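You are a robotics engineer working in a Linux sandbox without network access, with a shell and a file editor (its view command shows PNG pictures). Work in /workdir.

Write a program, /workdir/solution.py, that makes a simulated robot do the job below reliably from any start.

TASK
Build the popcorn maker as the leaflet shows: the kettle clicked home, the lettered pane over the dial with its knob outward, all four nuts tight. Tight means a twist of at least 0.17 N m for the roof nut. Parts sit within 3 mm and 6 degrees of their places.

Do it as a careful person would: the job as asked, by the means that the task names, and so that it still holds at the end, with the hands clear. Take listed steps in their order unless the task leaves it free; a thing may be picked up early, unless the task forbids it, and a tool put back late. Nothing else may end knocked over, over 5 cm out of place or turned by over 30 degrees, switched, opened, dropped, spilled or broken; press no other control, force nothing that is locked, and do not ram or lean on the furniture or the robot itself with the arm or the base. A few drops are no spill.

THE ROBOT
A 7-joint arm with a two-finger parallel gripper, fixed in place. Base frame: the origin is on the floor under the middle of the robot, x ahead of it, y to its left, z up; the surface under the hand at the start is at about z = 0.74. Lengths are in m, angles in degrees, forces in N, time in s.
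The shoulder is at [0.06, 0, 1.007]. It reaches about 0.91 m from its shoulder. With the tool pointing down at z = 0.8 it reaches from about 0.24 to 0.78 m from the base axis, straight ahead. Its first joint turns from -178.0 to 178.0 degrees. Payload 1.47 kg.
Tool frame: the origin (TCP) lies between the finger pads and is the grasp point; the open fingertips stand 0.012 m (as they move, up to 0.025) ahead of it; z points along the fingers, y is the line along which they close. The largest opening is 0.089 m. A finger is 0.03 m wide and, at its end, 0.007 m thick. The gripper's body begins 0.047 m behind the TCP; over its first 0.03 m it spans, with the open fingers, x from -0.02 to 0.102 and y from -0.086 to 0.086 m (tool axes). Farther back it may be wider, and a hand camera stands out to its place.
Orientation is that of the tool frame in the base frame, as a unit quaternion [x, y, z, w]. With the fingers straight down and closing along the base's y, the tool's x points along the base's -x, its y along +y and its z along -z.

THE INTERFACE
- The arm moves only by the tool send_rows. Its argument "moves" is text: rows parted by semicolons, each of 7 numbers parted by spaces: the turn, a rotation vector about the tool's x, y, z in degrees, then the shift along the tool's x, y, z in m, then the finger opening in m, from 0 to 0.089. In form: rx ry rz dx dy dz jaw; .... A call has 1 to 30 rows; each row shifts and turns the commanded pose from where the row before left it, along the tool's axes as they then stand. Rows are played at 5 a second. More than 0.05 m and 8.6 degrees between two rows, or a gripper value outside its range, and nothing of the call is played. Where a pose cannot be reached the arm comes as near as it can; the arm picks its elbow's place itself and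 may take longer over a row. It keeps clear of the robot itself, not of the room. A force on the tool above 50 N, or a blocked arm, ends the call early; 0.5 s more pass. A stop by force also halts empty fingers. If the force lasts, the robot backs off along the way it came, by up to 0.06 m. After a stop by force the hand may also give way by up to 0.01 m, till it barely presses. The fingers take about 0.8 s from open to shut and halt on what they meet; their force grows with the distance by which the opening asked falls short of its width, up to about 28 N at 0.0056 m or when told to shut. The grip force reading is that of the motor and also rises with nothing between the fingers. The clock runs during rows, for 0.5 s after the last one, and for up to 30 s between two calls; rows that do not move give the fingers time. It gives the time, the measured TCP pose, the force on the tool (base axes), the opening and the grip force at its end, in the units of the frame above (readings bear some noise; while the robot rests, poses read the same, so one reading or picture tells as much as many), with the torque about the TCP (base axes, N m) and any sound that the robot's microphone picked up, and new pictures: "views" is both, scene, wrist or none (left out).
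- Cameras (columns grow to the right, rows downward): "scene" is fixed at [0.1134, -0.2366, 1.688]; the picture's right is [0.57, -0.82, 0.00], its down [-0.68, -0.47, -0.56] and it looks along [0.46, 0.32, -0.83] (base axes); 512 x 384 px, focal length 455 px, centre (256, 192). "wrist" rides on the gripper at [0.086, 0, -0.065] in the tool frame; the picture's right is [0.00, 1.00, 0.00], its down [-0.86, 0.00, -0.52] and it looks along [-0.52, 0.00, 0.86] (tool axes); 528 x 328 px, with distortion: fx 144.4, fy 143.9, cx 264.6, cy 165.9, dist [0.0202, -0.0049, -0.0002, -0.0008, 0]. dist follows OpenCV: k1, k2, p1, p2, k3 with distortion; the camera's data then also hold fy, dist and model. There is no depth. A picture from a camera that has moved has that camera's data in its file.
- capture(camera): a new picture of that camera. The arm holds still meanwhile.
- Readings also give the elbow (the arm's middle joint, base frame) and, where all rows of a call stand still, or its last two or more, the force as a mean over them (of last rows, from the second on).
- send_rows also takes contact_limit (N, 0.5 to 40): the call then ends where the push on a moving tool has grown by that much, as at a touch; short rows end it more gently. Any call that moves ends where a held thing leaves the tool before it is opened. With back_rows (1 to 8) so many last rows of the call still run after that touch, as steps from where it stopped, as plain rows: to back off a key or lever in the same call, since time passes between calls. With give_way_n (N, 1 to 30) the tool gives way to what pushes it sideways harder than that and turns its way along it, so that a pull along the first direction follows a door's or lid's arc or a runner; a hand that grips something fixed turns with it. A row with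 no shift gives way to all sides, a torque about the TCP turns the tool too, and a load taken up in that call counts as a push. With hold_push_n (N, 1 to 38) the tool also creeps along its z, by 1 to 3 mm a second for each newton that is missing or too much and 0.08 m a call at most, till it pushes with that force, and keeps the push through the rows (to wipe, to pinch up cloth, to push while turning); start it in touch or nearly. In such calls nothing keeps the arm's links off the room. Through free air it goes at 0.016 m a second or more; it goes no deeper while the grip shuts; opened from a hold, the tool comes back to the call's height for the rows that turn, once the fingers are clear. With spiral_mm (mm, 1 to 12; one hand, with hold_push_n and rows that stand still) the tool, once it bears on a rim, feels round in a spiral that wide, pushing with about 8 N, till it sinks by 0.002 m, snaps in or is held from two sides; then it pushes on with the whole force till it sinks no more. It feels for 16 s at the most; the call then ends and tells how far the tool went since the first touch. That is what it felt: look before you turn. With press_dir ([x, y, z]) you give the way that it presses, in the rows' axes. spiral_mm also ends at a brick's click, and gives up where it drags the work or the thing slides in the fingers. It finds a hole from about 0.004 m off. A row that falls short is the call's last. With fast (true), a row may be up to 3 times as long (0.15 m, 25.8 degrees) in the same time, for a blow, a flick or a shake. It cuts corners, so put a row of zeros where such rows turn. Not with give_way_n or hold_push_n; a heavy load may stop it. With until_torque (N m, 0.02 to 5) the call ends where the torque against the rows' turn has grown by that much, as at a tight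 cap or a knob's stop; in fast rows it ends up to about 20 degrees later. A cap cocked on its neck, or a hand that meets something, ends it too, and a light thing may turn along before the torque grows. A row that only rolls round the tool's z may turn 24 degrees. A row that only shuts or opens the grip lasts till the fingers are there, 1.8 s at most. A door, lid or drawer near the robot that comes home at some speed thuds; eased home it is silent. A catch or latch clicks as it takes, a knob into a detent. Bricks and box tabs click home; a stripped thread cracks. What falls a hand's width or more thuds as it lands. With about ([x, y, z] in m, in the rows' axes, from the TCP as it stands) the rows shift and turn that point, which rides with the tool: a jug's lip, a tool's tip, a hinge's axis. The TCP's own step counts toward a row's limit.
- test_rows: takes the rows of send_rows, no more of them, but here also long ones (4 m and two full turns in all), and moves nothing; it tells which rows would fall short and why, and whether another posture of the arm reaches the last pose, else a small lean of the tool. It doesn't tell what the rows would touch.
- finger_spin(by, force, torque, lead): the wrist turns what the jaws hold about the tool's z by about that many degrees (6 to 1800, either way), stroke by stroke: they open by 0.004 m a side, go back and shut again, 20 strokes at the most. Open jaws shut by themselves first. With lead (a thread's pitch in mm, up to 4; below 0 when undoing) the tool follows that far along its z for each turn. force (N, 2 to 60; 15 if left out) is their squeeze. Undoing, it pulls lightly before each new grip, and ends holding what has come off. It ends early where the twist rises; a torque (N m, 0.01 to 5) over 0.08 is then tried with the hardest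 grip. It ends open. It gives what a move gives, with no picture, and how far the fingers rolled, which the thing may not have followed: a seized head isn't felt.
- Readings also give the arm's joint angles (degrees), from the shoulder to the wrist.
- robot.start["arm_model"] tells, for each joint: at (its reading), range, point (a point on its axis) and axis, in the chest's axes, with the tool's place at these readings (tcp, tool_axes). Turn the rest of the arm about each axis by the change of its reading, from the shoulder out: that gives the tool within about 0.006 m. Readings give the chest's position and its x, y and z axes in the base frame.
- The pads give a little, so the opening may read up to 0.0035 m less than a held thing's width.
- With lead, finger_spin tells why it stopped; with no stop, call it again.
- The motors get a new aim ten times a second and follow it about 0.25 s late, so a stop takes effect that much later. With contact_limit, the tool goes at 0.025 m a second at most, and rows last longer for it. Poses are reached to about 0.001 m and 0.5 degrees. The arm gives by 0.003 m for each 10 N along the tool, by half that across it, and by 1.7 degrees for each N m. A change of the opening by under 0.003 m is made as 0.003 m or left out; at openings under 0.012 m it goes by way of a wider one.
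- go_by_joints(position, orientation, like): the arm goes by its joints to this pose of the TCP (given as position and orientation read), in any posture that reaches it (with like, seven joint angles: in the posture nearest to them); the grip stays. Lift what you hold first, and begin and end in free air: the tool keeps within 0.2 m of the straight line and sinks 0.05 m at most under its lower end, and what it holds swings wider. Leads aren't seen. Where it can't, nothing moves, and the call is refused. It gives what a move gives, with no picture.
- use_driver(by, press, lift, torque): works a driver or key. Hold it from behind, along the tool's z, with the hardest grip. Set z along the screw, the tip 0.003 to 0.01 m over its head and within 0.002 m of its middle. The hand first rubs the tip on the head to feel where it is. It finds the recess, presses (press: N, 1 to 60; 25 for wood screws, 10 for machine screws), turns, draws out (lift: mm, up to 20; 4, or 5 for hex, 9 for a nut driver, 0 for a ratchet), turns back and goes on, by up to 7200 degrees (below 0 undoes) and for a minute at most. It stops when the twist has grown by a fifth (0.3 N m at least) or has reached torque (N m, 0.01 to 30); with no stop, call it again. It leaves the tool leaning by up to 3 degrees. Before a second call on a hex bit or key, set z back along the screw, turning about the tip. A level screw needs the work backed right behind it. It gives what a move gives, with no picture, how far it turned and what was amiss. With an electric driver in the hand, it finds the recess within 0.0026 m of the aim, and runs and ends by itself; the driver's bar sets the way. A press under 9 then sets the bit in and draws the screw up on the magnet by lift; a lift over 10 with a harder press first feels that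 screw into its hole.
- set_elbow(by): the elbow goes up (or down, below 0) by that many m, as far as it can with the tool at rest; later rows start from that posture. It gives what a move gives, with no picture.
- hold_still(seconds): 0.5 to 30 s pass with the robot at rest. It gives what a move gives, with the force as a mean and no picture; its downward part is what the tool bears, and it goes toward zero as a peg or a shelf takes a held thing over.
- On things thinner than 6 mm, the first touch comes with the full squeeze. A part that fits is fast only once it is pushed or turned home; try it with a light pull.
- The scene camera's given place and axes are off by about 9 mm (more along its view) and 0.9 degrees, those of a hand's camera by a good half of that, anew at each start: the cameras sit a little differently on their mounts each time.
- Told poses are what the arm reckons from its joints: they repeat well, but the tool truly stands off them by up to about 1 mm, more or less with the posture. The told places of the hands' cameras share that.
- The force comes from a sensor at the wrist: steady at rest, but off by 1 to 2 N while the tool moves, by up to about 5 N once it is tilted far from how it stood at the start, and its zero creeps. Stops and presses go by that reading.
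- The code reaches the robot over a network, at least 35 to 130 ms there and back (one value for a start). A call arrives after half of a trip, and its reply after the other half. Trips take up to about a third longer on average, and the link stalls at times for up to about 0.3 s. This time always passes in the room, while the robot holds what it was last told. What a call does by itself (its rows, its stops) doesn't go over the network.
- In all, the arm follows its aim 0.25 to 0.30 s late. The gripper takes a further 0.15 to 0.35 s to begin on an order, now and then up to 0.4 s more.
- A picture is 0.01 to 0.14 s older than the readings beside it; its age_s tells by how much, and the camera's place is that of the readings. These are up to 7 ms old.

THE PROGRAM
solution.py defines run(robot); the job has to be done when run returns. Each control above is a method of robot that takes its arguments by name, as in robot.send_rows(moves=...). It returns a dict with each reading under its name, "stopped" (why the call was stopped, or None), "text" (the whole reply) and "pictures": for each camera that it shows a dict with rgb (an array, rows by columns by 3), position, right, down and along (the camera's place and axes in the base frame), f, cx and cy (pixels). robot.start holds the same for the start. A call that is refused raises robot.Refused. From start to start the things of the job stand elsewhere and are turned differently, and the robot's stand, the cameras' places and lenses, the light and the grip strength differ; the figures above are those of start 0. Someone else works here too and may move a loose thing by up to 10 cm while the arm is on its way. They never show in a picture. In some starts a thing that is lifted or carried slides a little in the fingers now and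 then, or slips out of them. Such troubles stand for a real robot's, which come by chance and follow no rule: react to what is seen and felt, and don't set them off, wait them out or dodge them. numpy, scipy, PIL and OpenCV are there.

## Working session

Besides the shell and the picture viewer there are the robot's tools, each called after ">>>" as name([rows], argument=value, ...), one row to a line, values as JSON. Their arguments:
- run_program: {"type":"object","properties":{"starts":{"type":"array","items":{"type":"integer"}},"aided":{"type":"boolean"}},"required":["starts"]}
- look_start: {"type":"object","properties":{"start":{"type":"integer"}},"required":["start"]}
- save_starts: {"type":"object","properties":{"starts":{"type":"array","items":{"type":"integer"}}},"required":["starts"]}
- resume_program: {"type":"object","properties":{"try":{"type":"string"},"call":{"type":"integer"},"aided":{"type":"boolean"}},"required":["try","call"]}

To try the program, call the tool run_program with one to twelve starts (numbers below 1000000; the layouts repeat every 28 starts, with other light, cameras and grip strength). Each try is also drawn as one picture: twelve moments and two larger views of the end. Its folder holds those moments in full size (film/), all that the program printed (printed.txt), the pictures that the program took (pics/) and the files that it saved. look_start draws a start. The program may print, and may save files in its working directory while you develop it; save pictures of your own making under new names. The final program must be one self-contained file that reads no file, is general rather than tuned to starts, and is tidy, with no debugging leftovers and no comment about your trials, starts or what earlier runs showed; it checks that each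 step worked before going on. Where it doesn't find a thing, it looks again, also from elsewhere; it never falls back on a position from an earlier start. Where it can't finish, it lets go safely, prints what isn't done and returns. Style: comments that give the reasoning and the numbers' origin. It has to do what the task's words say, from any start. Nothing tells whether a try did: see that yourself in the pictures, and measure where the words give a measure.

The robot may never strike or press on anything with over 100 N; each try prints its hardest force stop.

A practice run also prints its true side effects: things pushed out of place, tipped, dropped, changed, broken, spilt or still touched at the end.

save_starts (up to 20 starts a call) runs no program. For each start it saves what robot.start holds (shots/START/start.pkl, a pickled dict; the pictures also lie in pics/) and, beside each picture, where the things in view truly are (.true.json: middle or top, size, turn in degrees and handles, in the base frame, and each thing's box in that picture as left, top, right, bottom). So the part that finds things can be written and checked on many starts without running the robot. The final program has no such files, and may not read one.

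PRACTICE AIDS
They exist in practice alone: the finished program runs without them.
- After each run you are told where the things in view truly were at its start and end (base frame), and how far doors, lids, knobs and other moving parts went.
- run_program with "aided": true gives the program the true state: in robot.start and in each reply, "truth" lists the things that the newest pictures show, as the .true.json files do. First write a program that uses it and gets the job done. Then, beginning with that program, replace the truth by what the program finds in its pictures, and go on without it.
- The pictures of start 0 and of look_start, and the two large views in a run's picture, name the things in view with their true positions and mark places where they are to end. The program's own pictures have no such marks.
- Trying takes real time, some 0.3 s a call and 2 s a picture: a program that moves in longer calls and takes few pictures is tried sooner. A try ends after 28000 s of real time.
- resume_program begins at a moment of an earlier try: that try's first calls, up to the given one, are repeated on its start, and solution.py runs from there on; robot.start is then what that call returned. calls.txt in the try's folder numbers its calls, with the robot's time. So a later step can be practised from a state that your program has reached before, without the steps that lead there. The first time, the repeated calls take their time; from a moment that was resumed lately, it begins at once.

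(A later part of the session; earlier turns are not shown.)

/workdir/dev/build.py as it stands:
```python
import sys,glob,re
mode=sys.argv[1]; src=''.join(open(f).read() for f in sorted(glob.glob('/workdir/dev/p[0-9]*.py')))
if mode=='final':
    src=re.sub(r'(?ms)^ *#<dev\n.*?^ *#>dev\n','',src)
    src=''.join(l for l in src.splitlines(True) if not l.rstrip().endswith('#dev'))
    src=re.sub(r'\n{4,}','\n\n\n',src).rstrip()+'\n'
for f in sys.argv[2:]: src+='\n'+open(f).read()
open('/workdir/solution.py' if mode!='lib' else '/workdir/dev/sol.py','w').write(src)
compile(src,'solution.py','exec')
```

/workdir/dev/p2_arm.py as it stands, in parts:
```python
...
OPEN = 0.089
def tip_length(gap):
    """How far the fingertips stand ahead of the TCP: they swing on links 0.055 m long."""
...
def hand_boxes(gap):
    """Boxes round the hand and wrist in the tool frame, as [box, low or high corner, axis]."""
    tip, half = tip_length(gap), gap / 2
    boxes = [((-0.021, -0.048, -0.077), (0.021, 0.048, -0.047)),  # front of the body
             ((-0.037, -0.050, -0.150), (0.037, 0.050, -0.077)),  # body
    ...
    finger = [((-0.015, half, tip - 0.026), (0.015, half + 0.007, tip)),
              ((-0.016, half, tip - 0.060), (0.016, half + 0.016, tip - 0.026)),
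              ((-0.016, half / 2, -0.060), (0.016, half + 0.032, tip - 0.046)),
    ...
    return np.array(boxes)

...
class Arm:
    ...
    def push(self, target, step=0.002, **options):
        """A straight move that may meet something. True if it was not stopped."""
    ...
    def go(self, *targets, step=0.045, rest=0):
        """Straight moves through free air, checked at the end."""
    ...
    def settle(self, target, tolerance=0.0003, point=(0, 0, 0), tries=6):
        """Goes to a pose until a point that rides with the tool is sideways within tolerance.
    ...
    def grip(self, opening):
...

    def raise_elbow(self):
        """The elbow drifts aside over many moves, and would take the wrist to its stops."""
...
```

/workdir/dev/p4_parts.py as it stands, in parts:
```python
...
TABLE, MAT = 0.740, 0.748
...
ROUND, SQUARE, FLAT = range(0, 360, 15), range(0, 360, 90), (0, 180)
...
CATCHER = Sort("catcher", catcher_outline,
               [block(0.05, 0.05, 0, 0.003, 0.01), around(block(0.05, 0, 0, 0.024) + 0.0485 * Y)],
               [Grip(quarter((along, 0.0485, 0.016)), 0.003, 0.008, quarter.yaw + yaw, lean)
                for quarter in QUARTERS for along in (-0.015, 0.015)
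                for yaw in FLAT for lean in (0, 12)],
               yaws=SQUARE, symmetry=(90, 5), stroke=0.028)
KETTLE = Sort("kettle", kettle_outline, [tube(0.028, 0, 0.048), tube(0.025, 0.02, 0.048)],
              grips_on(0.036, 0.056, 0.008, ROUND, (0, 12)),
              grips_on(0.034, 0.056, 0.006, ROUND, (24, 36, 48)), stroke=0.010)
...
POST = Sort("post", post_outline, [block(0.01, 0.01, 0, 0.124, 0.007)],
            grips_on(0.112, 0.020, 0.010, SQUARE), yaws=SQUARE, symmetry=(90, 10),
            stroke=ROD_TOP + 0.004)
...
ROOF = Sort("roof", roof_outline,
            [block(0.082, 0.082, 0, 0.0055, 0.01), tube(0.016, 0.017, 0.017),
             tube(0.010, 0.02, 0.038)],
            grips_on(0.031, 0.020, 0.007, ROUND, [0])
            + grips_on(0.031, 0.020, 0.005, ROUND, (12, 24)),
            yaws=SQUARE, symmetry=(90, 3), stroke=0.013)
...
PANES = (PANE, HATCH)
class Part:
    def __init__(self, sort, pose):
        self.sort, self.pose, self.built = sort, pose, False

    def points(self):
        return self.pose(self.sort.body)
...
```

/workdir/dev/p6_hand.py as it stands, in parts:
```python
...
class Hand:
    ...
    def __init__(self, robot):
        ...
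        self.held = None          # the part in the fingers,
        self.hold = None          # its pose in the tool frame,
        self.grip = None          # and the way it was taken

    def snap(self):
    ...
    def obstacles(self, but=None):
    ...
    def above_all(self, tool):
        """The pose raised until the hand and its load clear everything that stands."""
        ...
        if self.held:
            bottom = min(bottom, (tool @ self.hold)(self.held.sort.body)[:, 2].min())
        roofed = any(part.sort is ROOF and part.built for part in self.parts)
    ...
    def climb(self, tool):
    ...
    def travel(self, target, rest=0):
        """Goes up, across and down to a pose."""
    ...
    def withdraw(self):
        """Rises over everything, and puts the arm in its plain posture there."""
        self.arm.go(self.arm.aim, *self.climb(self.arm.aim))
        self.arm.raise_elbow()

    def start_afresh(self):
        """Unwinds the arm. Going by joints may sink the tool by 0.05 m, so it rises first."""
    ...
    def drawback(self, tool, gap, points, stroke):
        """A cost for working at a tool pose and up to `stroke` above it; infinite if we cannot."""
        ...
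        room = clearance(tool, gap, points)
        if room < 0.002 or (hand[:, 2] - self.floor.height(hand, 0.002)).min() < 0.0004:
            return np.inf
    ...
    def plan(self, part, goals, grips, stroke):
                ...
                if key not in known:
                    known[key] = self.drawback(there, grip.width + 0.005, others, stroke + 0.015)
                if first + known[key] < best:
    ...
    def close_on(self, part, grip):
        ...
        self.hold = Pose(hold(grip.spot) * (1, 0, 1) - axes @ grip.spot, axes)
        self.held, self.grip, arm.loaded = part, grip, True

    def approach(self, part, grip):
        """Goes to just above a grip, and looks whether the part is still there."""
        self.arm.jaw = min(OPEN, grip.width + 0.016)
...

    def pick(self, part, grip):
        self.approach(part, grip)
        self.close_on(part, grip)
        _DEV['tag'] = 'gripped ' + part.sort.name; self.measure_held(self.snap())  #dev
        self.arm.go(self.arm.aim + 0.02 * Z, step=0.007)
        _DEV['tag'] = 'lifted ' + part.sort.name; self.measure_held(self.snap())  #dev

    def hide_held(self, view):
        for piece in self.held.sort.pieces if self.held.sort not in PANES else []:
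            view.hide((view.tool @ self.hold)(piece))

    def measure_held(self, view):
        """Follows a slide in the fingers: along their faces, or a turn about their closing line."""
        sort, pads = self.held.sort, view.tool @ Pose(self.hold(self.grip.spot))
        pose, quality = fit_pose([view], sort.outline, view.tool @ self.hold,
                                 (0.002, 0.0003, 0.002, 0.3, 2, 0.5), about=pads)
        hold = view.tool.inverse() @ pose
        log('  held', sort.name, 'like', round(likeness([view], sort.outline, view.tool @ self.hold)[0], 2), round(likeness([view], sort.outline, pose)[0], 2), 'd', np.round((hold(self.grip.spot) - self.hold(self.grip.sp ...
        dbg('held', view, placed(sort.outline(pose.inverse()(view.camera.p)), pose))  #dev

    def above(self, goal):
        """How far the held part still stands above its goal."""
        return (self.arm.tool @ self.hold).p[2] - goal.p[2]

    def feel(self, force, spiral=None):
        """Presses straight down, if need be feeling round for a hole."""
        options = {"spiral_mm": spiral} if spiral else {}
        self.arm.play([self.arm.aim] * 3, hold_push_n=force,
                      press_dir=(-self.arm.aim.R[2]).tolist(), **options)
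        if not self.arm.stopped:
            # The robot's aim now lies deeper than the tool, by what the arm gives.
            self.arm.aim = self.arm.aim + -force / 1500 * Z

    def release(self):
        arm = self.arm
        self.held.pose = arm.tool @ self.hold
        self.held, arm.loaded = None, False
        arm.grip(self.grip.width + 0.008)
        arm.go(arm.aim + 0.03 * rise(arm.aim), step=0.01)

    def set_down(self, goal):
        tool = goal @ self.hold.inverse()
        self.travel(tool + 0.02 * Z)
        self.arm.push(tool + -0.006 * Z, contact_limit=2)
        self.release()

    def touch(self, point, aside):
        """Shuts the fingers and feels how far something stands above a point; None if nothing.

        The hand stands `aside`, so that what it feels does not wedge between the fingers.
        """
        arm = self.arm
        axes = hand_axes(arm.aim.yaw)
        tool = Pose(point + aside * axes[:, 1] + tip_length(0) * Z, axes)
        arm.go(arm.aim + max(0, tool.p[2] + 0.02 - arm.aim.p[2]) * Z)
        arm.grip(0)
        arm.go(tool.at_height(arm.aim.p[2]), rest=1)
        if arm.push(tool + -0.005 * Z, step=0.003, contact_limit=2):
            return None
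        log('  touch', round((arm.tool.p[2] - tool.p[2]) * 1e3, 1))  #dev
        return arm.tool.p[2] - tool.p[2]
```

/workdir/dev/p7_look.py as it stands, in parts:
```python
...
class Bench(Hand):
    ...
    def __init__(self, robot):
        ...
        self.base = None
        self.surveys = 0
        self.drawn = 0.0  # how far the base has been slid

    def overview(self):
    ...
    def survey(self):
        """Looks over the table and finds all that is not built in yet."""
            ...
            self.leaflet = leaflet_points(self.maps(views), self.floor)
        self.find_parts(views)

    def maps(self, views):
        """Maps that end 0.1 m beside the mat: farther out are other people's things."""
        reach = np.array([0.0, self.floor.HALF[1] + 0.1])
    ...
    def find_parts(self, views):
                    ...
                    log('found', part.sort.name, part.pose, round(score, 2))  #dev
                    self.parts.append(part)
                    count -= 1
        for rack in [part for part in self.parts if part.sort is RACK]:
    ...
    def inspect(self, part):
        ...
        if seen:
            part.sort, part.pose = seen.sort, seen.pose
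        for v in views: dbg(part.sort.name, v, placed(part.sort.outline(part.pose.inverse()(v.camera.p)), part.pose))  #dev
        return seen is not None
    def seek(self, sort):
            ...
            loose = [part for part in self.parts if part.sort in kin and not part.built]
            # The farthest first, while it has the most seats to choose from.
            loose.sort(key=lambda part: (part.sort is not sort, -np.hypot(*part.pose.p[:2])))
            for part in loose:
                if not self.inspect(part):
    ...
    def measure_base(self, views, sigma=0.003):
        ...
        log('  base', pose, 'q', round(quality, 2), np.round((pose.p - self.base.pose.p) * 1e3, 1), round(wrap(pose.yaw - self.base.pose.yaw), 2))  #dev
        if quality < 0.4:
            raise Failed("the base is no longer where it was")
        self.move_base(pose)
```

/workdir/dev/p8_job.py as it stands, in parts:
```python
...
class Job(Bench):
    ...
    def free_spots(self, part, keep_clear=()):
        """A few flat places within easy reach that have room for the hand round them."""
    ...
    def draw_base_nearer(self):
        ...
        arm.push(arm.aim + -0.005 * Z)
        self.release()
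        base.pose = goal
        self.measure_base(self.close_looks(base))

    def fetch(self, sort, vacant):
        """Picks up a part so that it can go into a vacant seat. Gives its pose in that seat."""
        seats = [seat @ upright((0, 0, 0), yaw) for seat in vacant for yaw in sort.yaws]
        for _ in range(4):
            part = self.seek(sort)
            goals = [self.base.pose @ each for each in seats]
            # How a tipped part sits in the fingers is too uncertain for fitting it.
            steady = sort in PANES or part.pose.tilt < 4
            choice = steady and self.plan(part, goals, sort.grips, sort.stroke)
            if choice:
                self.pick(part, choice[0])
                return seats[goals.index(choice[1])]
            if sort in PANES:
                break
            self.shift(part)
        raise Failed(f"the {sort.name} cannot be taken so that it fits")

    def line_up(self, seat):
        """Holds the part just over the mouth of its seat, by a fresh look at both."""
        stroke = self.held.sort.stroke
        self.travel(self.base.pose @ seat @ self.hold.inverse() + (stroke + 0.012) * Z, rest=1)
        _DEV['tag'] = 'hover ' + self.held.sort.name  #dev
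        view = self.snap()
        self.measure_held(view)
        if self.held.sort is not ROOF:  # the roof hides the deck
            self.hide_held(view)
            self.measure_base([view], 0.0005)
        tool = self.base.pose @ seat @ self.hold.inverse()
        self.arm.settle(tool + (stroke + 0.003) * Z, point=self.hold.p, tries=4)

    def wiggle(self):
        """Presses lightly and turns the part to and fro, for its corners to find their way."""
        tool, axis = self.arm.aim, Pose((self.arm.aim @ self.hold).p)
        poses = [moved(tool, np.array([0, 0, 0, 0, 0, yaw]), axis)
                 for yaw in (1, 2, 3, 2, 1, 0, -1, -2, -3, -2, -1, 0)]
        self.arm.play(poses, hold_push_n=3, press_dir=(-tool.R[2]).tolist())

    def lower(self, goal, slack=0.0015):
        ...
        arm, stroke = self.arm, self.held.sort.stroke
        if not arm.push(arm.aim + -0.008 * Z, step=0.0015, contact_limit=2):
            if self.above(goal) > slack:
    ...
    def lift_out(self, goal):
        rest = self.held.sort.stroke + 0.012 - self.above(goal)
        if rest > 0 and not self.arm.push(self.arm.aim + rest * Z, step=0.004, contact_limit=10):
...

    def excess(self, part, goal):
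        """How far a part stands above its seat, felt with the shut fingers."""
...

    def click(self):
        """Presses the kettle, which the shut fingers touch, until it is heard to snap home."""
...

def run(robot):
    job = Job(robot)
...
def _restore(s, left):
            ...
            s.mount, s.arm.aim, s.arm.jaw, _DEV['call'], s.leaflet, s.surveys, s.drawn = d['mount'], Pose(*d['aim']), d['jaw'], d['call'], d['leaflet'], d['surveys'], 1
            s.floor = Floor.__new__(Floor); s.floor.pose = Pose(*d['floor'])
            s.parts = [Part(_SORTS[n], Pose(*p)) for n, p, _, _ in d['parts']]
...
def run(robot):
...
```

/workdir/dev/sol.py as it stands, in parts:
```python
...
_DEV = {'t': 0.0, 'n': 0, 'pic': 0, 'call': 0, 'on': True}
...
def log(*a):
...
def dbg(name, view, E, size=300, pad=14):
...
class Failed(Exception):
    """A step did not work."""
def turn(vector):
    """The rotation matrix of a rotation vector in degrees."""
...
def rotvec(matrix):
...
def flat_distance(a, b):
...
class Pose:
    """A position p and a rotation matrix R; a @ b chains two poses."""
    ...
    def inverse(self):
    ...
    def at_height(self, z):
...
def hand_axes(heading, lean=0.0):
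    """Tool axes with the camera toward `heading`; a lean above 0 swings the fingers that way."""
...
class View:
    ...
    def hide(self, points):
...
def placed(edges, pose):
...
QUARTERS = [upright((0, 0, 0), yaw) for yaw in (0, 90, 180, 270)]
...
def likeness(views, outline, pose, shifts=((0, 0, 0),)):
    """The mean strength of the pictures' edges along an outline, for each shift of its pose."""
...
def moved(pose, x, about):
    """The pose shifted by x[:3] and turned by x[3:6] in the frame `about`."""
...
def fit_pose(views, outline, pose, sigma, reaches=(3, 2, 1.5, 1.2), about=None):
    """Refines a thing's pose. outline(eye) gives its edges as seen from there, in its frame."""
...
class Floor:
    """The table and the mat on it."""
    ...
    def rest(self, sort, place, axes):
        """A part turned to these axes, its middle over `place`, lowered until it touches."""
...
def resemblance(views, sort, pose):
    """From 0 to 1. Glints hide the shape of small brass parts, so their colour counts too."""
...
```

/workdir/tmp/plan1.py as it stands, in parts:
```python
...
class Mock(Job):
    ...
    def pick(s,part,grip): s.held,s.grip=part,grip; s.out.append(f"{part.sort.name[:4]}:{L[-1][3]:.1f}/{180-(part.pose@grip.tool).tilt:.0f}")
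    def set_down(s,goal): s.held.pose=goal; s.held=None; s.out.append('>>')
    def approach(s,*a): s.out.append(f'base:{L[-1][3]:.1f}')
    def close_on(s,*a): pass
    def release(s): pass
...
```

View /workdir/tmp/a.png

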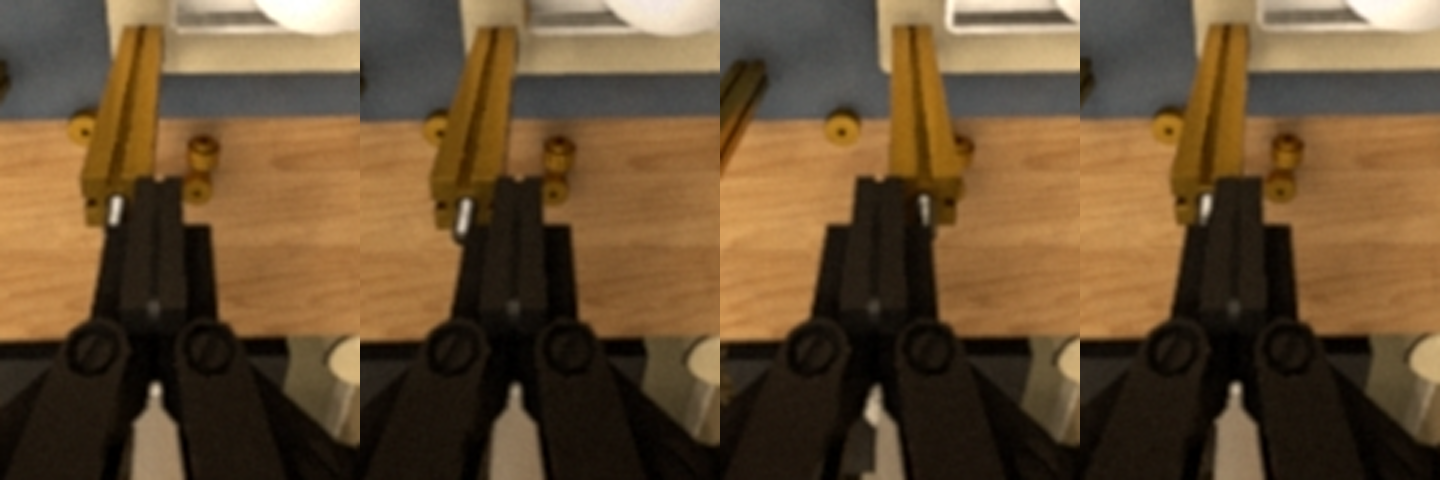

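```bash
cd /workdir && python3 - <<'E'
def edit(f,*pairs):
    s=open(f).read()
    for a,b in pairs:
        assert a in s,(f,a)
        s=s.replace(a,b)
    open(f,'w').write(s)
def between_(f,a,b,new):
    s=open(f).read(); i=s.index(a); j=s.index(b,i) if b else len(s)
    open(f,'w').write(s[:i]+new+s[j:])
open('dev/ed.py','w').write('''def edit(f,*pairs):
    f='/workdir/dev/'+f; s=open(f).read()
    for a,b in pairs:
        assert a in s,(f,a)
        s=s.replace(a,b)
    open(f,'w').write(s)
def span(f,a,b,new):
    f='/workdir/dev/'+f; s=open(f).read(); i=s.index(a); j=s.index(b,i) if b else len(s)
    open(f,'w').write(s[:i]+new+s[j:])
''')
edit('dev/p2_arm.py',('''              ((-0.016, half, tip - 0.060)''','''              ((-0.008, half, tip - 0.026), (0.008, half + 0.014, tip - 0.007)),  # rib on its back
              ((-0.016, half, tip - 0.060)'''))
between_('dev/p2_arm.py','    def raise_elbow',None,'')
edit('dev/p6_hand.py',('''        """Rises over everything, and puts the arm in its plain posture there."""
        self.arm.go(self.arm.aim, *self.climb(self.arm.aim))
        self.arm.raise_elbow()
''','''        """Rises over everything."""
        self.arm.go(self.arm.aim, *self.climb(self.arm.aim))
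        # The elbow drifts aside over many moves, and would take the wrist to its stops.
        if abs(self.arm.reply["joint angles"][2]) > 45:
            log('  elbow', self.arm.reply['joint angles'])  #dev
            self.start_afresh()
'''),
('''(self.held.sort.body)[:, 2].min())''','''(self.held.sort.body)[:, 2].min() - 0.01)'''),
("        self.grip = None          # and the way it was taken\n","        self.grip = None          # the way it was taken,\n        self.sighted = None       # and where the camera sees it, which is off by a little\n"),
("        self.hold = None          # its pose in the tool frame,","        self.hold = None          # its pose in the tool frame,"),
("grip.width + 0.005, others, stroke + 0.015)","grip.width + 0.004, others, stroke + 0.02)"),
("arm.grip(self.grip.width + 0.008)","arm.grip(self.grip.width + 0.006)"))
between_('dev/p6_hand.py','    def pick(self','    def above(self','''    def pick(self, part, grip):
        self.approach(part, grip)
        self.close_on(part, grip)
        self.arm.go(self.arm.aim + 0.03 * Z, step=0.007)
        _DEV['tag'] = 'lifted ' + part.sort.name  #dev
        self.watch_held()

    def fit_held(self, view, hold):
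        """The held part's pose in the tool frame; it can only slide or swing between the pads."""
        sort, pads = self.held.sort, view.tool @ Pose(self.hold(self.grip.spot))
        pose, _ = fit_pose([view], sort.outline, view.tool @ hold,
                           (0.001, 0.0003, 0.002, 0.3, 2, 0.5), about=pads)
        return view.tool.inverse() @ pose, resemblance([view], sort, pose)

    def watch_held(self):
        """Takes a picture, and follows the held part if it has slid in the fingers."""
        view, sort = self.snap(), self.held.sort
        pads = Pose(self.hold(self.grip.spot))
        drops = np.outer(np.arange(-0.004, 0.021, 0.001), -Z)
        guesses = []
        for swing in range(-20, 21, 2):
            pose = view.tool @ moved(self.sighted, np.array([0, 0, 0, 0, swing, 0]), pads)
            scores = likeness([view], sort.outline, pose, drops)
            guesses.append((scores.max(), view.tool.inverse() @ (pose + drops[scores.argmax()])))
        seen, score = self.fit_held(view, max(guesses, key=lambda guess: guess[0])[1])
        _, still = self.fit_held(view, self.sighted)
        still = resemblance([view], sort, view.tool @ self.sighted)
        change = seen @ self.sighted.inverse()
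        slid = score > still + 0.12
        #<dev
        tr = ''
        if view.truth:
            c = (view.tool @ self.hold)(sort.middle); t = min(view.truth, key=lambda t: np.linalg.norm(c - t['centre']))
            tr = f"TRUE {np.round((t['centre'] - c) * 1e3, 1)} tilt {t['tilt']} vs {(view.tool @ self.hold).tilt:.0f}"
        log('  held', sort.name, 'like', round(still, 2), round(score, 2), 'SLID' if slid else '', 'd', np.round(view.tool.R @ ((change @ self.hold)(sort.middle) - self.hold(sort.middle)) * 1e3, 1), round(rotvec(change.R)[1], 1), tr)
        dbg('held', view, placed(sort.outline((view.tool @ seen).inverse()(view.camera.p)), view.tool @ seen))
        #>dev
        if slid:
            self.hold, self.sighted = change @ self.hold, seen
        if sort not in PANES:
            for piece in sort.pieces:
                view.hide((view.tool @ self.hold)(piece))
        return view

''')
edit('dev/p6_hand.py',("        _, still = self.fit_held(view, self.sighted)\n",""),
("        self.held, self.grip, arm.loaded = part, grip, True\n","        self.held, self.grip, arm.loaded = part, grip, True\n        _DEV['tag'] = 'gripped ' + part.sort.name  #dev\n        self.sighted, _ = self.fit_held(self.snap(), self.hold)\n"))
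between_('dev/p6_hand.py','    def set_down',None,'''    def set_down(self, goal):
        self.travel(goal @ self.hold.inverse() + 0.025 * Z, rest=1)
        self.watch_held()
        self.arm.go(goal @ self.hold.inverse() + 0.015 * Z)
        self.arm.push(self.arm.aim + -0.025 * Z, step=0.003, contact_limit=3)
        self.release()

    def touch(self, point, aside):
        """Shuts the fingers and feels how far something stands above a point; None if nothing.

        The hand stands `aside`, in its own axes.
        """
        arm = self.arm
        axes = hand_axes(arm.aim.yaw)
        tool = Pose(point + axes @ aside + tip_length(0) * Z, axes)
        arm.go(arm.aim + max(0, tool.p[2] + 0.02 - arm.aim.p[2]) * Z)
        arm.grip(0)
        arm.go(tool.at_height(arm.aim.p[2]), rest=1)
        if arm.push(tool + -0.005 * Z, step=0.003, contact_limit=2):
            return None
        log('  touch', round((arm.tool.p[2] - tool.p[2]) * 1e3, 1))  #dev
        return arm.tool.p[2] - tool.p[2]

''')
edit('dev/p4_parts.py',("        self.sort, self.pose, self.built = sort, pose, False\n","        self.sort, self.pose, self.built = sort, pose, False\n        self.certainty = 0.0  # that it is of this sort\n"))
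edit('dev/p7_look.py',("                    self.parts.append(part)\n                    count -= 1","                    part.certainty = score\n                    self.parts.append(part)\n                    count -= 1"),
("            part.sort, part.pose = seen.sort, seen.pose\n","            part.sort, part.pose, part.certainty = seen.sort, seen.pose, 1.0\n"),
('''            # The farthest first, while it has the most seats to choose from.
            loose.sort(key=lambda part: (part.sort is not sort, -np.hypot(*part.pose.p[:2])))
''','''            # The farthest first, while it has the most seats to choose from; then look-alikes.
            loose.sort(key=lambda part: -np.hypot(*part.pose.p[:2]) if part.sort is sort
                       else part.certainty)
'''),
('''        if quality < 0.4:
            raise Failed("the base is no longer''','''        if quality < 0.4:
            self.lost = True
            raise Failed("the base is no longer'''),
("        self.surveys = 0\n","        self.surveys = 0\n        self.lost = True  # whether a survey is due\n"),
("        self.find_parts(views)\n\n","        self.find_parts(views)\n        self.lost = False\n\n"))
between_('dev/p8_job.py','    def line_up','    def wiggle','''    def line_up(self, seat):
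        """Holds the part just over the mouth of its seat, by a fresh look at both."""
        sort = self.held.sort
        self.travel(self.base.pose @ seat @ self.hold.inverse() + (sort.stroke + 0.02) * Z, rest=1)
        _DEV['tag'] = 'hover ' + sort.name  #dev
        view = self.watch_held()
        if sort is not ROOF:  # the roof hides the deck
            self.measure_base([view], 0.0005)
        tool = self.base.pose @ seat @ self.hold.inverse()
        if self.drawback(tool, self.grip.width + 0.004, self.obstacles(), sort.stroke) == np.inf:
            raise Failed(f"the {sort.name} has slid too far in the fingers")
        self.arm.go(tool + (sort.stroke + 0.02) * Z)
        self.arm.settle(tool + (sort.stroke + 0.004) * Z, point=self.hold.p, tries=4)

''')
between_('dev/p8_job.py','    def excess','    def click','''    def excess(self, part):
        """How far a part stands above where it is thought to be, felt with the shut fingers."""
        # On the pin in the kettle, on the catcher's wall, and else on top. One fingertip does
        # it, so that nothing wedges between the two; at a post their edge passes by the rod.
        spots = {KETTLE: 0.036 * Z, CATCHER: self.grip.spot + 0.008 * Z}
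        felt = self.touch(part.pose(spots.get(part.sort, part.sort.height * Z)),
                          0.021 * X if part.sort is POST else 0.0035 * Y)
        if felt is None:
            self.lost = True
            raise Failed(f"the {part.sort.name} is not in its place")
        return felt

''')
between_('dev/p8_job.py','            self.release()\n            part.pose = goal','def run(robot)','''            self.release()
            part.pose = Pose(part.pose.at_height(goal.p[2]).p, goal.R)
            excess = self.excess(part)
            home = excess < 0.004 and self.click() if sort is KETTLE else excess < 0.002
            arm.go(arm.aim + 0.02 * Z, step=0.01)
            if home:
                part.pose, part.built = goal, True
                vacant.remove(min(vacant, key=lambda each: flat_distance(each.p, seat.p)))
                return
            part.pose = part.pose + excess * Z
            arm.grip(self.grip.width + 0.006)
            self.close_on(part, self.grip)
            self.lift_out(goal)
        raise Failed(f"the {sort.name} does not go home")

    def put_away(self):
        """Sets the held part down where it is safe: a pane in its rack, others on a free spot."""
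        arm, part = self.arm, self.held
        arm.push(self.above_all(arm.aim), step=0.005, contact_limit=10)
        self.watch_held()
        if part.sort in PANES:
            goals = [part.rack.pose @ quarter for quarter in QUARTERS[::2]]
        else:
            goals = [self.floor.rest(part.sort, spot, turn(yaw * Z))
                     for spot in self.free_spots(part) for yaw in ROUND]
        others = self.obstacles()
        goal = min(goals, key=lambda goal: self.drawback(goal @ self.hold.inverse(),
                                                         self.grip.width + 0.006, others, 0.03))
        self.set_down(goal)

    def let_go(self):
        """Frees the hand and takes it up clear."""
        arm = self.arm
        if self.held and self.held is not self.base and arm.loaded and arm.gap > 0.001:
            try:
                self.put_away()
            except Failed:
                # Whatever is below, it is better set on that than dropped.
                arm.loaded, self.lost = False, True
                arm.push(arm.aim.at_height(TABLE + 0.03), step=0.005, contact_limit=3)
        self.held, arm.loaded = None, False
        arm.grip(min(OPEN, arm.gap + 0.008))
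        arm.push(arm.aim + 0.03 * Z, step=0.005, contact_limit=10)
        self.withdraw()

    def attempt(self, step, *arguments):
        """Tries a step a few times, looking afresh after each mishap."""
        for again in range(5):
            try:
                if again:
                    self.let_go()
                if self.lost or again > 1:
                    self.survey()
                step(*arguments)
                return True
            except (Failed, self.arm.robot.Refused) as mishap:
                print(f"Mishap: {mishap}.")
                log('MISHAP', mishap)  #dev
        return False


''')
edit('dev/p8_job.py',("s.floor = Floor.__new__(Floor);","s.lost = False; s.floor = Floor.__new__(Floor);"),
("arm.push(arm.aim + -0.008 * Z, step=0.0015, contact_limit=2)","arm.push(arm.aim + -0.009 * Z, step=0.0015, contact_limit=2)"),
("        self.arm.push(self.arm.aim + -0.025","        self.arm.push(self.arm.aim + -0.025") if 0 else ("rest = self.held.sort.stroke + 0.012","rest = self.held.sort.stroke + 0.015"))
E
python3 dev/build.py lib && python3 tmp/plan1.py | grep 'FAIL\|stir' ; python3 dev/build.py dev; ls runs/021*/ck*
```

```text
0 [0.044 0.    0.042] >> >> >> >> FAIL the stirrer cannot be taken so that it fits 3s
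1 [0.028 0.014 0.041] >> >> >> >> FAIL the stirrer cannot be taken so that it fits side:5.1/36 3s
2 [0.04  0.006 0.043] >> >> >> >> FAIL the stirrer cannot be taken so that it fits side:5.4/36 3s
3 [0.036 0.009 0.043] >> >> >> >> FAIL the stirrer cannot be taken so that it fits lid:3.3/0 >> >> nut:6.6/39 >> 4s
4 [0.036 0.009 0.043] >> >> >> >> FAIL the stirrer cannot be taken so that it fits 3s
5 [0.016 0.027 0.042] >> >> >> >> >> FAIL the stirrer cannot be taken so that it fits >> 4s
6 [0.04  0.006 0.043] >> >> >> >> FAIL the stirrer cannot be taken so that it fits side:5.4/36 >> nut:3.2/0 >> >> >> FAIL the nut cannot be taken so that it fits nut:6.7/39 >> 3s
7 [0.    0.056 0.056] >> >> >> >> FAIL the stirrer cannot be taken so that it fits 3s
8 [0.036 0.009 0.043] >> >> >> >> FAIL the stirrer cannot be taken so that it fits 3s
9 [0.044 0.    0.042] >> >> >> >> >> FAIL the stirrer cannot be taken so that it fits 3s
10 [0.036 0.009 0.043] >> >> >> >> >> FAIL the stirrer cannot be taken so that it fits 3s
11 [0.032 0.013 0.043] kett:3.5/17 >> >> >> >> >> FAIL the stirrer cannot be taken so that it fits side:3.4/24 side:3.2/2 nut:3.8/44 >> >> 4s
12 [0.036 0.006 0.04 ] >> >> >> >> >> >> FAIL the stirrer cannot be taken so that it fits 4s
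13 [0.036 0.009 0.043] >> >> >> >> FAIL the stirrer cannot be taken so that it fits nut:6.8/39 >> 3s
14 [0.04  0.006 0.043] >> >> >> >> FAIL the stirrer cannot be taken so that it fits side:5.4/36 3s
15 [0.036 0.009 0.043] >> >> >> >> FAIL the stirrer cannot be taken so that it fits 3s
16 [0.044 0.    0.042] >> >> >> >> FAIL the stirrer cannot be taken so that it fits FAIL the hand cannot get at the lid 3s
17 [0.    0.105 0.105] >> >> >> >> FAIL the stirrer cannot be taken so that it fits 3s
18 [0.036 0.009 0.043] >> >> >> >> FAIL the stirrer cannot be taken so that it fits 3s
19 [0.036 0.009 0.043] >> >> >> >> >> FAIL the stirrer cannot be taken so that it fits 3s
20 [0.    0.076 0.076] >> >> >> >> >> FAIL the stirrer cannot be taken so that it fits 3s
21 [0.04  0.006 0.043] >> >> >> >> >> FAIL the stirrer cannot be taken so that it fits side:5.4/36 3s
22 [0.036 0.009 0.043] >> >> >> >> FAIL the stirrer cannot be taken so that it fits 3s
23 [0.036 0.009 0.043] >> >> >> >> FAIL the stirrer cannot be taken so that it fits side:3.2/2 nut:6.9/39 >> 3s
24 [ 0.044 -0.012  0.029] >> >> >> >> FAIL the stirrer cannot be taken so that it fits side:3.0/12 3s
25 [0.024 0.021 0.043] >> >> >> >> FAIL the stirrer cannot be taken so that it fits 3s
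26 [0.032 0.012 0.042] >> >> >> >> FAIL the stirrer cannot be taken so that it fits side:10.2/48 side:3.1/2 3s
27 [0.036 0.009 0.043] >> >> >> >> FAIL the stirrer cannot be taken so that it fits 3s
runs/021_start118/ck_00_c48.pkl
runs/021_start118/ck_01_c84.pkl
runs/021_start118/ck_02_c155.pkl
runs/021_start118/ck_03_c235.pkl
runs/021_start118/ck_04_c267.pkl
```

```bash
cd /workdir && python3 - <<'E'
import sys; sys.path.insert(0,'dev')
from ed import *
edit('p2_arm.py',("((-0.008, half, tip - 0.026), (0.008, half + 0.014","((-0.005, half, tip - 0.026), (0.005, half + 0.014"))
edit('p6_hand.py',("if room < 0.002 or","if room < 0.001 or"))
E
python3 dev/build.py lib && python3 tmp/plan1.py | grep 'FAIL\|stir' | cut -c1-150 | head -8; python3 dev/build.py dev
```

```text
0 [0.044 0.    0.042] stir:9.6/0 1s
1 [0.028 0.014 0.041] stir:4.3/0 side:5.1/36 1s
2 [0.04  0.006 0.043] stir:4.2/0 side:5.4/36 1s
3 [0.036 0.009 0.043] stir:4.9/0 lid:3.3/0 >> >> nut:6.6/39 >> 2s
4 [0.036 0.009 0.043] stir:4.3/0 1s
5 [0.016 0.027 0.042] >> stir:4.3/0 >> 2s
6 [0.04  0.006 0.043] stir:4.2/0 side:5.4/36 >> nut:3.2/0 >> >> >> FAIL the nut cannot be taken so that it fits nut:6.7/39 >> 2s
7 [0.    0.056 0.056] >> stir:4.2/0 2s
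```

>>> resume_program(try="021_start118", call=267, aided=true)

```text
start 118: the program ran to its end; ended at 2045 s after 725 calls; force stops 0; side effects: none; picture: runs/023_start118/film.png
truly, at the start (base frame, m): popcorn maker base middle [0.664, -0.06, 0.839], turned -90.0 degrees; popcorn catcher middle [0.71, 0.114, 0.76], turned -176.0 degrees; kernel stirrer middle [0.337, -0.147, 0.756], turned -79.0 degrees; kettle lid middle [0.567, -0.259, 0.759], turned -101.0 degrees; corner post middle [0.523, 0.325, 0.81], turned -90.0 degrees; corner post middle [0.523, 0.255, 0.81], turned -90.0 degrees; corner post middle [0.523, 0.185, 0.81], turned -90.0 degrees; corner post middle [0.523, 0.115, 0.81], turned -90.0 degrees; side pane middle [0.726, -0.38, 0.807], turned -90.0 degrees; side pane middle [0.661, -0.38, 0.807], turned -90.0 degrees; side pane middle [0.596, -0.38, 0.807], turned -90.0 degrees; hatch pane middle [0.525, -0.38, 0.807], turned -90.0 degrees; popcorn maker roof middle [0.668, 0.275, 0.767], turned -90.0 degrees; popping kettle middle [0.701, -0.186, 0.772], turned 84.0 degrees; roof nut middle [0.459, -0.026, 0.753], turned -93.0 degrees; roof nut middle [0.464, -0.169, 0.752], turned -87.0 degrees
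truly, at the end (base frame, m): popcorn maker base middle [0.626, -0.055, 0.839], turned -91.0 degrees; popcorn catcher middle [0.63, -0.055, 0.81], turned 90.0 degrees; kettle lid middle [0.63, -0.055, 0.88], turned -130.0 degrees; corner post middle [0.566, 0.01, 0.856], turned -92.0 degrees; corner post middle [0.564, -0.12, 0.856], turned -91.0 degrees; corner post middle [0.694, -0.121, 0.856], turned -91.0 degrees; corner post middle [0.696, 0.009, 0.856], turned -88.0 degrees; side pane middle [0.747, -0.428, 0.761], turned -90.0 degrees; side pane middle [0.675, 0.034, 0.805], turned 6.0 degrees; side pane middle [0.661, 0.036, 0.805], turned 6.0 degrees; hatch pane middle [0.524, -0.38, 0.807], turned -90.0 degrees; popcorn maker roof middle [0.669, 0.275, 0.767], turned -90.0 degrees; popping kettle middle [0.63, -0.055, 0.85], turned 132.0 degrees; roof nut middle [0.459, -0.026, 0.753], turned -93.0 degrees; roof nut middle [0.464, -0.169, 0.752], turned -87.0 degrees; roof nut middle [0.486, 0.056, 0.757], turned 110.0 degrees
Mishap: the side pane does not go home.
Mishap: the side pane is not in its place.
Mishap: the side pane is not in its place.
Mishap: no side pane was found.
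Mishap: no side pane was found.
Not built in: 3 side pane, 1 lettered pane, 1 roof, 4 nut.
```

```bash
cd /workdir; cat > dev/lg.sh <<'E'
#!/bin/bash
# lg.sh RUN from-pattern [to-pattern] [width] [extra exclude]
f=$(ls -d /workdir/runs/$1*|head -1)/log.txt
sed -n "/${2:-.}/,/${3:-ZZZZ}/p" $f | grep -v "cand \|rec \|elbow\|found \|grip 0.0\|grip 0 -> 0.0000\|${5:-ZZZZ}" | sed -E "s/, 'press_dir[^}]*//; s/\| ft_torque[^/]*//; s/\/ ft_torque[^/]*//; s/stopped in row [0-9]*: //; s/the force on the tool changed by as much.*/CONTACT/; s/; the commanded[^|]*//; s/ \| None//; s/ p[0-9]+\] +/] /; s/\{'contact_limit': ([0-9]+)\}/cl\1/; s/\{'hold_push_n': ([0-9]+)\}/push\1/; s/([0-9]\.[0-9]*[1-9])0+ /\1 /g; s/ +/ /g; s/0\.([0-9]{3})/.\1/g; s/mean force[^/]*//; s/it sank and bears again, or is held from two sides/SANK/; s/gap [.0-9]* //" | cut -c1-${4:-170}
E
bash dev/lg.sh 023 . MISHAP 150 "rows.*contact_limit\|settle" | head -110
```

```text
[526s c267] draw .0000 .0438 .0438
[526s c267] === done 4 post
[536s c274] inspect post <.5229 .3244 .748 yaw 89.5 tilt 0.0> 0.73 [-0.2 -0. 0. ]
[536s c274] plan post <.5229 .3244 .748 yaw 89.5 tilt 0.0> 0.01 (<.5229 .3244 .875 yaw -0.5 tilt 180.0>, <.5641 .0098 .9211 yaw -0.7 tilt 180.0>)
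[540s c276] pregrasp post 0.71 [1.3 0.3 0. ]
[546s c281] grip 0 -> 0.02 27.5 [ 1.2 -0.1 0.4]
[548s c284] held post like 0.78 0.78 d [-0.3 -0. -0.2] -.0000 TRUE [-1.6 0.3 0.1] tilt 0 vs 0
[551s c286] held post like 0.67 0.7 d [-1.3 -0. 0. ] -1.1 TRUE [-0.9 0.2 0.2] tilt 0 vs 0
[551s c286] base <.6284 -.0564 .7981 yaw 179.3 tilt 0.0> q 0.98 [ 0. -0.4 0. ] -.0600
[558s c292] above 132.1 side [0.9 0. ]
[559s c293] above 123.9 side [0.8 0. ]
[573s c295] rows 3 push3 off [ -0.1 0.3 -76.5] <.5647 .0095 .9694 yaw -0.9 tilt 180.0> F [ 0.9 -0.1 -0.3] | 
[573s c295] above 46.9 side [0.8 0. ]
[577s c296] home -0.2 side [ 0.8 -0.2]
[586s c302] touch .2000
[587s c303] === done 5 post
[597s c310] inspect post <.523 .2542 .748 yaw 0.2 tilt 0.0> 0.76 [-1.6 -0. 0. ]
[597s c310] plan post <.523 .2542 .748 yaw 0.2 tilt 0.0> 0.16 (<.523 .2542 .875 yaw 0.2 tilt 180.0>, <.5626 -.1205 .9211 yaw -0.7 tilt 180.0>)
[600s c312] pregrasp post 0.71 [0.6 0.8 0. ]
[607s c318] grip 0 -> 0.02 27.9 [ 0.6 -0.4 -0.2]
[609s c321] held post like 0.75 0.77 d [-0.4 0.1 -0.4] 0.2 TRUE [-0.3 -0.1 -0.1] tilt 0 vs 0
[613s c323] held post like 0.36 0.69 SLID d [-0.8 0.1 -2.5] -0.4 TRUE [-0.3 0.1 -2.7] tilt 0 vs 0
[613s c323] base <.6293 -.057 .7981 yaw 179.3 tilt 0.0> q 0.93 [ 0.9 -0.6 0. ] .0700
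[620s c329] above 132.0000 side [-0.3 0.3]
[621s c330] above 123.7 side [0.2 0.5]
[632s c332] rows 3 push3 off [ -0.4 0.2 -49.4] <.5626 -.1211 .9993 yaw -0.2 tilt 179.7> F [ 0.5 -0.4 -0.8] | / the tool went since the first touch: [-
[632s c332] above 74.3 side [-0.6 0.1]
[636s c333] home -0.3 side [-0.3 0.2]
[645s c339] touch .0000
[646s c340] === done 6 post
[656s c347] inspect post <.5225 .1843 .748 yaw -0.2 tilt 0.0> 0.73 [-1.6 -0.2 0. ]
[656s c347] plan post <.5225 .1843 .748 yaw -0.2 tilt 0.0> 1.0000 (<.5194 .1843 .8747 yaw -0.2 tilt 168.0>, <.6904 -.1226 .9208 yaw -0.7 tilt 168.0>)
[660s c349] pregrasp post 0.69 [1.3 0.7 0. ]
[665s c353] grip 0 -> 0.02 27.6 [ 0.6 -0.4 -0.2]
[667s c356] held post like 0.73 0.72 d [-0.4 0.1 -0.6] 0.1 TRUE [-0.8 0.2 0.2] tilt 0 vs 0
[671s c358] held post like 0.73 0.77 d [-0.6 -0.2 -0.8] 0.2 TRUE [-0.9 0.9 -0.5] tilt 0 vs 0
[671s c358] base <.6301 -.0556 .7981 yaw 179.4 tilt 0.0> q 0.94 [0.8 1.3 0. ] .0300
[675s c361] above 130.9 side [-0.1 0.2]
[676s c362] above 123.2 side [-0.2 -0. ]
[681s c363] above 41.0000 side [-0.4 0.1]
[684s c364] above 20.8 side [-0.8 0.2]
[686s c365] home .0000 side [-0.7 0.2]
[695s c371] touch .3000
[696s c372] === done 7 post
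[706s c379] inspect post <.523 .1144 .748 yaw -1.1 tilt 0.0> 0.72 [-0.2 0.1 0. ]
[706s c379] plan post <.523 .1144 .748 yaw -1.1 tilt 0.0> 1.16 (<.5199 .1145 .8747 yaw -1.1 tilt 168.0>, <.6927 .0087 .9208 yaw -0.6 tilt 168.0>)
[710s c381] pregrasp post 0.7 [0.8 0.6 0. ]
[715s c385] grip 0 -> 0.02 27.6 [ 0.5 -0.4 -0.1]
[717s c388] held post like 0.76 0.77 d [-0.5 -0. -0.8] 0.3 TRUE [-0.8 0.1 0.5] tilt 0 vs 0
[720s c390] held post like 0.8 0.82 d [-0.8 0.1 -0.8] 0.1 TRUE [-0.8 -0.2 -0.5] tilt 0 vs 0
[720s c390] base <.6297 -.0547 .7981 yaw 179.4 tilt 0.0> q 0.86 [-0.5 0.9 0. ] -.0200
[736s c397] rows 3 push3 off [ 0.1 -0.6 -62.1] <.6922 .0094 .9954 yaw -0.7 tilt 168.5> F [ 0.4 -0.4 -0.7] | / the tool went since the first touch: [-.
[736s c397] above 74.6 side [-1.3 -0.8]
[741s c398] home 0.1 side [-1.9 -1. ]
[750s c404] touch .1000
[751s c405] === done 8 side pane
[763s c412] pane <.7288 -.3806 .748 yaw 89.2 tilt 5.5> [0.62, 0.3] [0. 0.67]
[763s c412] plan side pane <.7288 -.3806 .748 yaw 89.2 tilt 5.5> 3.96 (<.7172 -.3746 .8697 yaw -93.3 tilt 155.4>, <.6245 .0104 .9204 yaw -0.6 tilt 156
[774s c419] grip 0 -> .0032 24.9 [ 0.4 -0.5 -0.1]
[776s c422] held side pane like 0.55 0.56 d [ 0.1 8.4 -0.8] -9.7 TRUE [-0.2 1.1 -0.8] tilt 5 vs 5
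[780s c424] held side pane like 0.51 0.56 d [ -8.2 0.5 -17.6] -9.5 TRUE [-1.1 0.2 -5.7] tilt 0 vs 0
[780s c424] base <.6294 -.0548 .7981 yaw 179.3 tilt 0.0> q 0.72 [-0.3 -0.1 0. ] -.0500
[800s c428] rows 3 push3 off [ -0.4 -0.3 -57.9] <.6241 .0095 .9877 yaw 0.2 tilt 158.0> F [ 2.6 -0.5 -0.3] | / the tool went since the first touch: [-.
[800s c428] above 66.1 side [-4.5 -1.3]
[804s c429] above 12.5 side [-3.9 -1.7]
[822s c431] rows 3 push3 off [-1.3 -0.8 -0.4] <.6236 .0082 .9339 yaw 0.1 tilt 158.3> F [0.8 2.9 3.1] | / the tool went since the first touch: [-.0002,
[822s c431] above 12.2 side [-5.8 -2.8]
[827s c433] rows 12 push3 off [ 0.2 -0.1 0. ] <.6238 .008 .9339 yaw 0.1 tilt 158.4> F [0.5 2.8 1.9] 
[827s c433] above 12.2 side [-5.8 -3.2]
[845s c435] rows 3 push3 off [ 0.7 -0.3 -0.1] <.6245 .0078 .9338 yaw -0.4 tilt 159.2> F [-1.1 2.6 3.1] | / the tool went since the first touch: [.0007
[845s c435] above 12.2 side [-6.9 -4.1]
[855s c440] held side pane like 0.37 0.43 d [-15. 0.4 -13.5] -17.7 TRUE [ 2.7 1.5 -11.8] tilt 4 vs 0
[855s c440] base <.6291 -.0548 .7981 yaw 179.2 tilt 0.0> q 0.76 [-0.3 -0.1 0. ] -.0900
[857s c442] missed <.6239 .0102 1.0455 yaw -0.8 tilt 155.9> [-.0009 -.001 .012 ] [ .0068 -1.2867 -.3919] [19.9, -2.1, -18.4, 113.6, -2.5, 43.1, 3.9]
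[862s c447] above 112.0000 side [-0.5 0.2]
[870s c449] rows 3 push3 off [-7.6 -1.9 -5.5] <.6154 .0084 1.0315 yaw -1.2 tilt 157.5> F [ 0.1 -0.3 -0.1] | SANK| / the tool went since the first touc
[870s c449] above 109.9 side [-12.1 -3.4]
[874s c451] rows 12 push3 off [ 0.3 -0.1 -0.1] <.6155 .0082 1.0313 yaw -1.3 tilt 157.6> F [-1.3 0. 2.9] 
[874s c451] above 109.7 side [-12.2 -4.1]
[892s c453] rows 3 push3 off [-0.5 -1.4 -0.6] <.6142 .0072 1.0304 yaw -2.4 tilt 157.1> F [0.1 0. 1.5] | / the tool went since the first touch: [-.0006
[892s c453] above 108.8 side [-12.5 -4.5]
[896s c457] held side pane like 0.43 0.53 d [ 10.3 -0.1 -10. ] 12.0000 TRUE [22.4 0.3 -3.4] tilt 27 vs 1
[896s c457] base <.6296 -.0547 .7981 yaw 179.1 tilt 0.0> q 0.76 [0.5 0.2 0. ] -.1500
[910s c464] rows 3 push3 off [ -5.2 -0.4 -11.9] <.6194 .0092 1.0327 yaw -0.9 tilt 155.3> F [ 0.3 -0.2 0.3] | SANK| / the tool went since the first tou
[910s c464] above 111.3 side [-4. -3.]
[928s c466] rows 3 push3 off [-6.2 -2.9 -3.6] <.613 .0061 1.029 yaw -2.8 tilt 155.3> F [-1.4 -0.3 2.6] | / the tool went since the first touch: [-.006
[928s c466] above 107.6 side [-10.4 -5.5]
[933s c468] rows 12 push3 off [ 0. -0.1 -0.2] <.6124 .0057 1.0285 yaw -2.2 tilt 155.1> F [-0.6 -0.3 1.7] 
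[933s c468] above 107.1 side [-10.7 -6.3]
[951s c470] rows 3 push3 off [-10. -4.3 -6. ] <.6023 .0019 1.0225 yaw -0.8 tilt 154.3> F [ 0.2 -0.3 0.1] | SANK| / the tool went since the first touch
[951s c470] above 101.2 side [-19.1 -9.8]
[954s c472] MISHAP the side pane does not go home
[956s c474] held side pane like 0.44 0.53 d [ 7. 0.3 -18.2] 8.5 TRUE [21.6 -0.2 -3. ] tilt 29 vs 2
[961s c475] rows 20 {} off [-8.6 5.1 12.1] <.7201 -.3692 .9085 yaw -90.4 tilt 155.8> F [ 0.2 -0.4 -0.8] / out of reach, approached as far as the arm c
[961s c475] missed <.7287 -.3743 .8964 yaw -90.6 tilt 155.9> [-.0086 .0051 .0121] [-.0169 .0738 .1231] [-17.1, 70.4, -26.8, 23.7, 3.2, 77.7, 65.6]
[962s c476] rows 2 {} off [-8.1 5.1 9.9] <.7206 -.3692 .9063 yaw -90.4 tilt 155.8> F [ 0.3 -0.4 -1. ] / out of reach, approached as far as the arm can
[962s c476] missed <.7287 -.3743 .8964 yaw -90.6 tilt 155.9> [-.0081 .0051 .0099] [-.0169 .0738 .1231] [-16.6, 69.3, -26.6, 26.2, 2.8, 76.3, 65.7]
[962s c477] rows 2 {} off [-7.5 4.2 7.9] <.7212 -.3701 .9043 yaw -90.4 tilt 155.8> F [ 0.1 -0.2 -0.3] / out of reach, approached as far as the arm can
[962s c477] missed <.7287 -.3743 .8964 yaw -90.6 tilt 155.9> [-.0075 .0042 .0079] [-.0965 -.005 .1401] [-16.9, 70.0, -26.5, 25.3, 2.8, 76.4, 65.7]
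[968s c481] missed <.694 -.3539 .9749 yaw -90.3 tilt 155.6> [-.002 -.0004 -.0087] [ .3162 -.3517 -.0897] [-10.6, 50.3, -25.2, 51.8, -2.5, 69.6, 65.6]
[974s c485] go_by_joints {'position': [0.46, 0.2, 1.04], 'orientation': [.9961946980917454, 0.0, .08715574274765815, 0.0], 'like': [26.56505117707799,
[991s c501] pane <.6632 -.3779 .748 yaw 89.2 tilt 5.1> [0.0, 0.16] [0.21 0. ]
[991s c501] pane <.7276 -.3761 .748 yaw 88.0 tilt 3.8> [0.0, 0.0] [0. 0.]
[991s c501] pane <.5968 -.3813 .748 yaw 89.3 tilt 4.4> [0.57, 0.08] [0.25 0.02]
[991s c501] pane <.531 -.3787 .748 yaw 89.5 tilt 3.9> [0.0, 0.07] [0.07 0. ]
[1020s c508] pane <.7293 -.3837 .748 yaw 90.2 tilt 4.6> [0.22, 0.0] [0. 0.]
[1025s c512] go_by_joints {'position': [0.46, 0.2, 1.04], 'orientation': [.9961946980917454, 0.0, .08715574274765815, 0.0], 'like': [26.56505117707799
[1029s c513] missed <.6577 -.3344 .937 yaw -29.2 tilt 180.0> [ .0003 -.0001 -.0046] [.3615 .0241 .0452] [-20.3, 52.2, -20.5, 46.9, 16.5, 83.2, -6.1]
[1036s c519] pane <.6634 -.3808 .748 yaw 89.2 tilt 5.0> [0.69, 0.0] [0. 0.]
[1036s c519] plan side pane <.6634 -.3808 .748 yaw 89.2 tilt 5.0> 1.5 (<.6527 -.3777 .8707 yaw -91.8 tilt 167.0>, <.6277 .0104 .9213 yaw -0.9 tilt 168
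```

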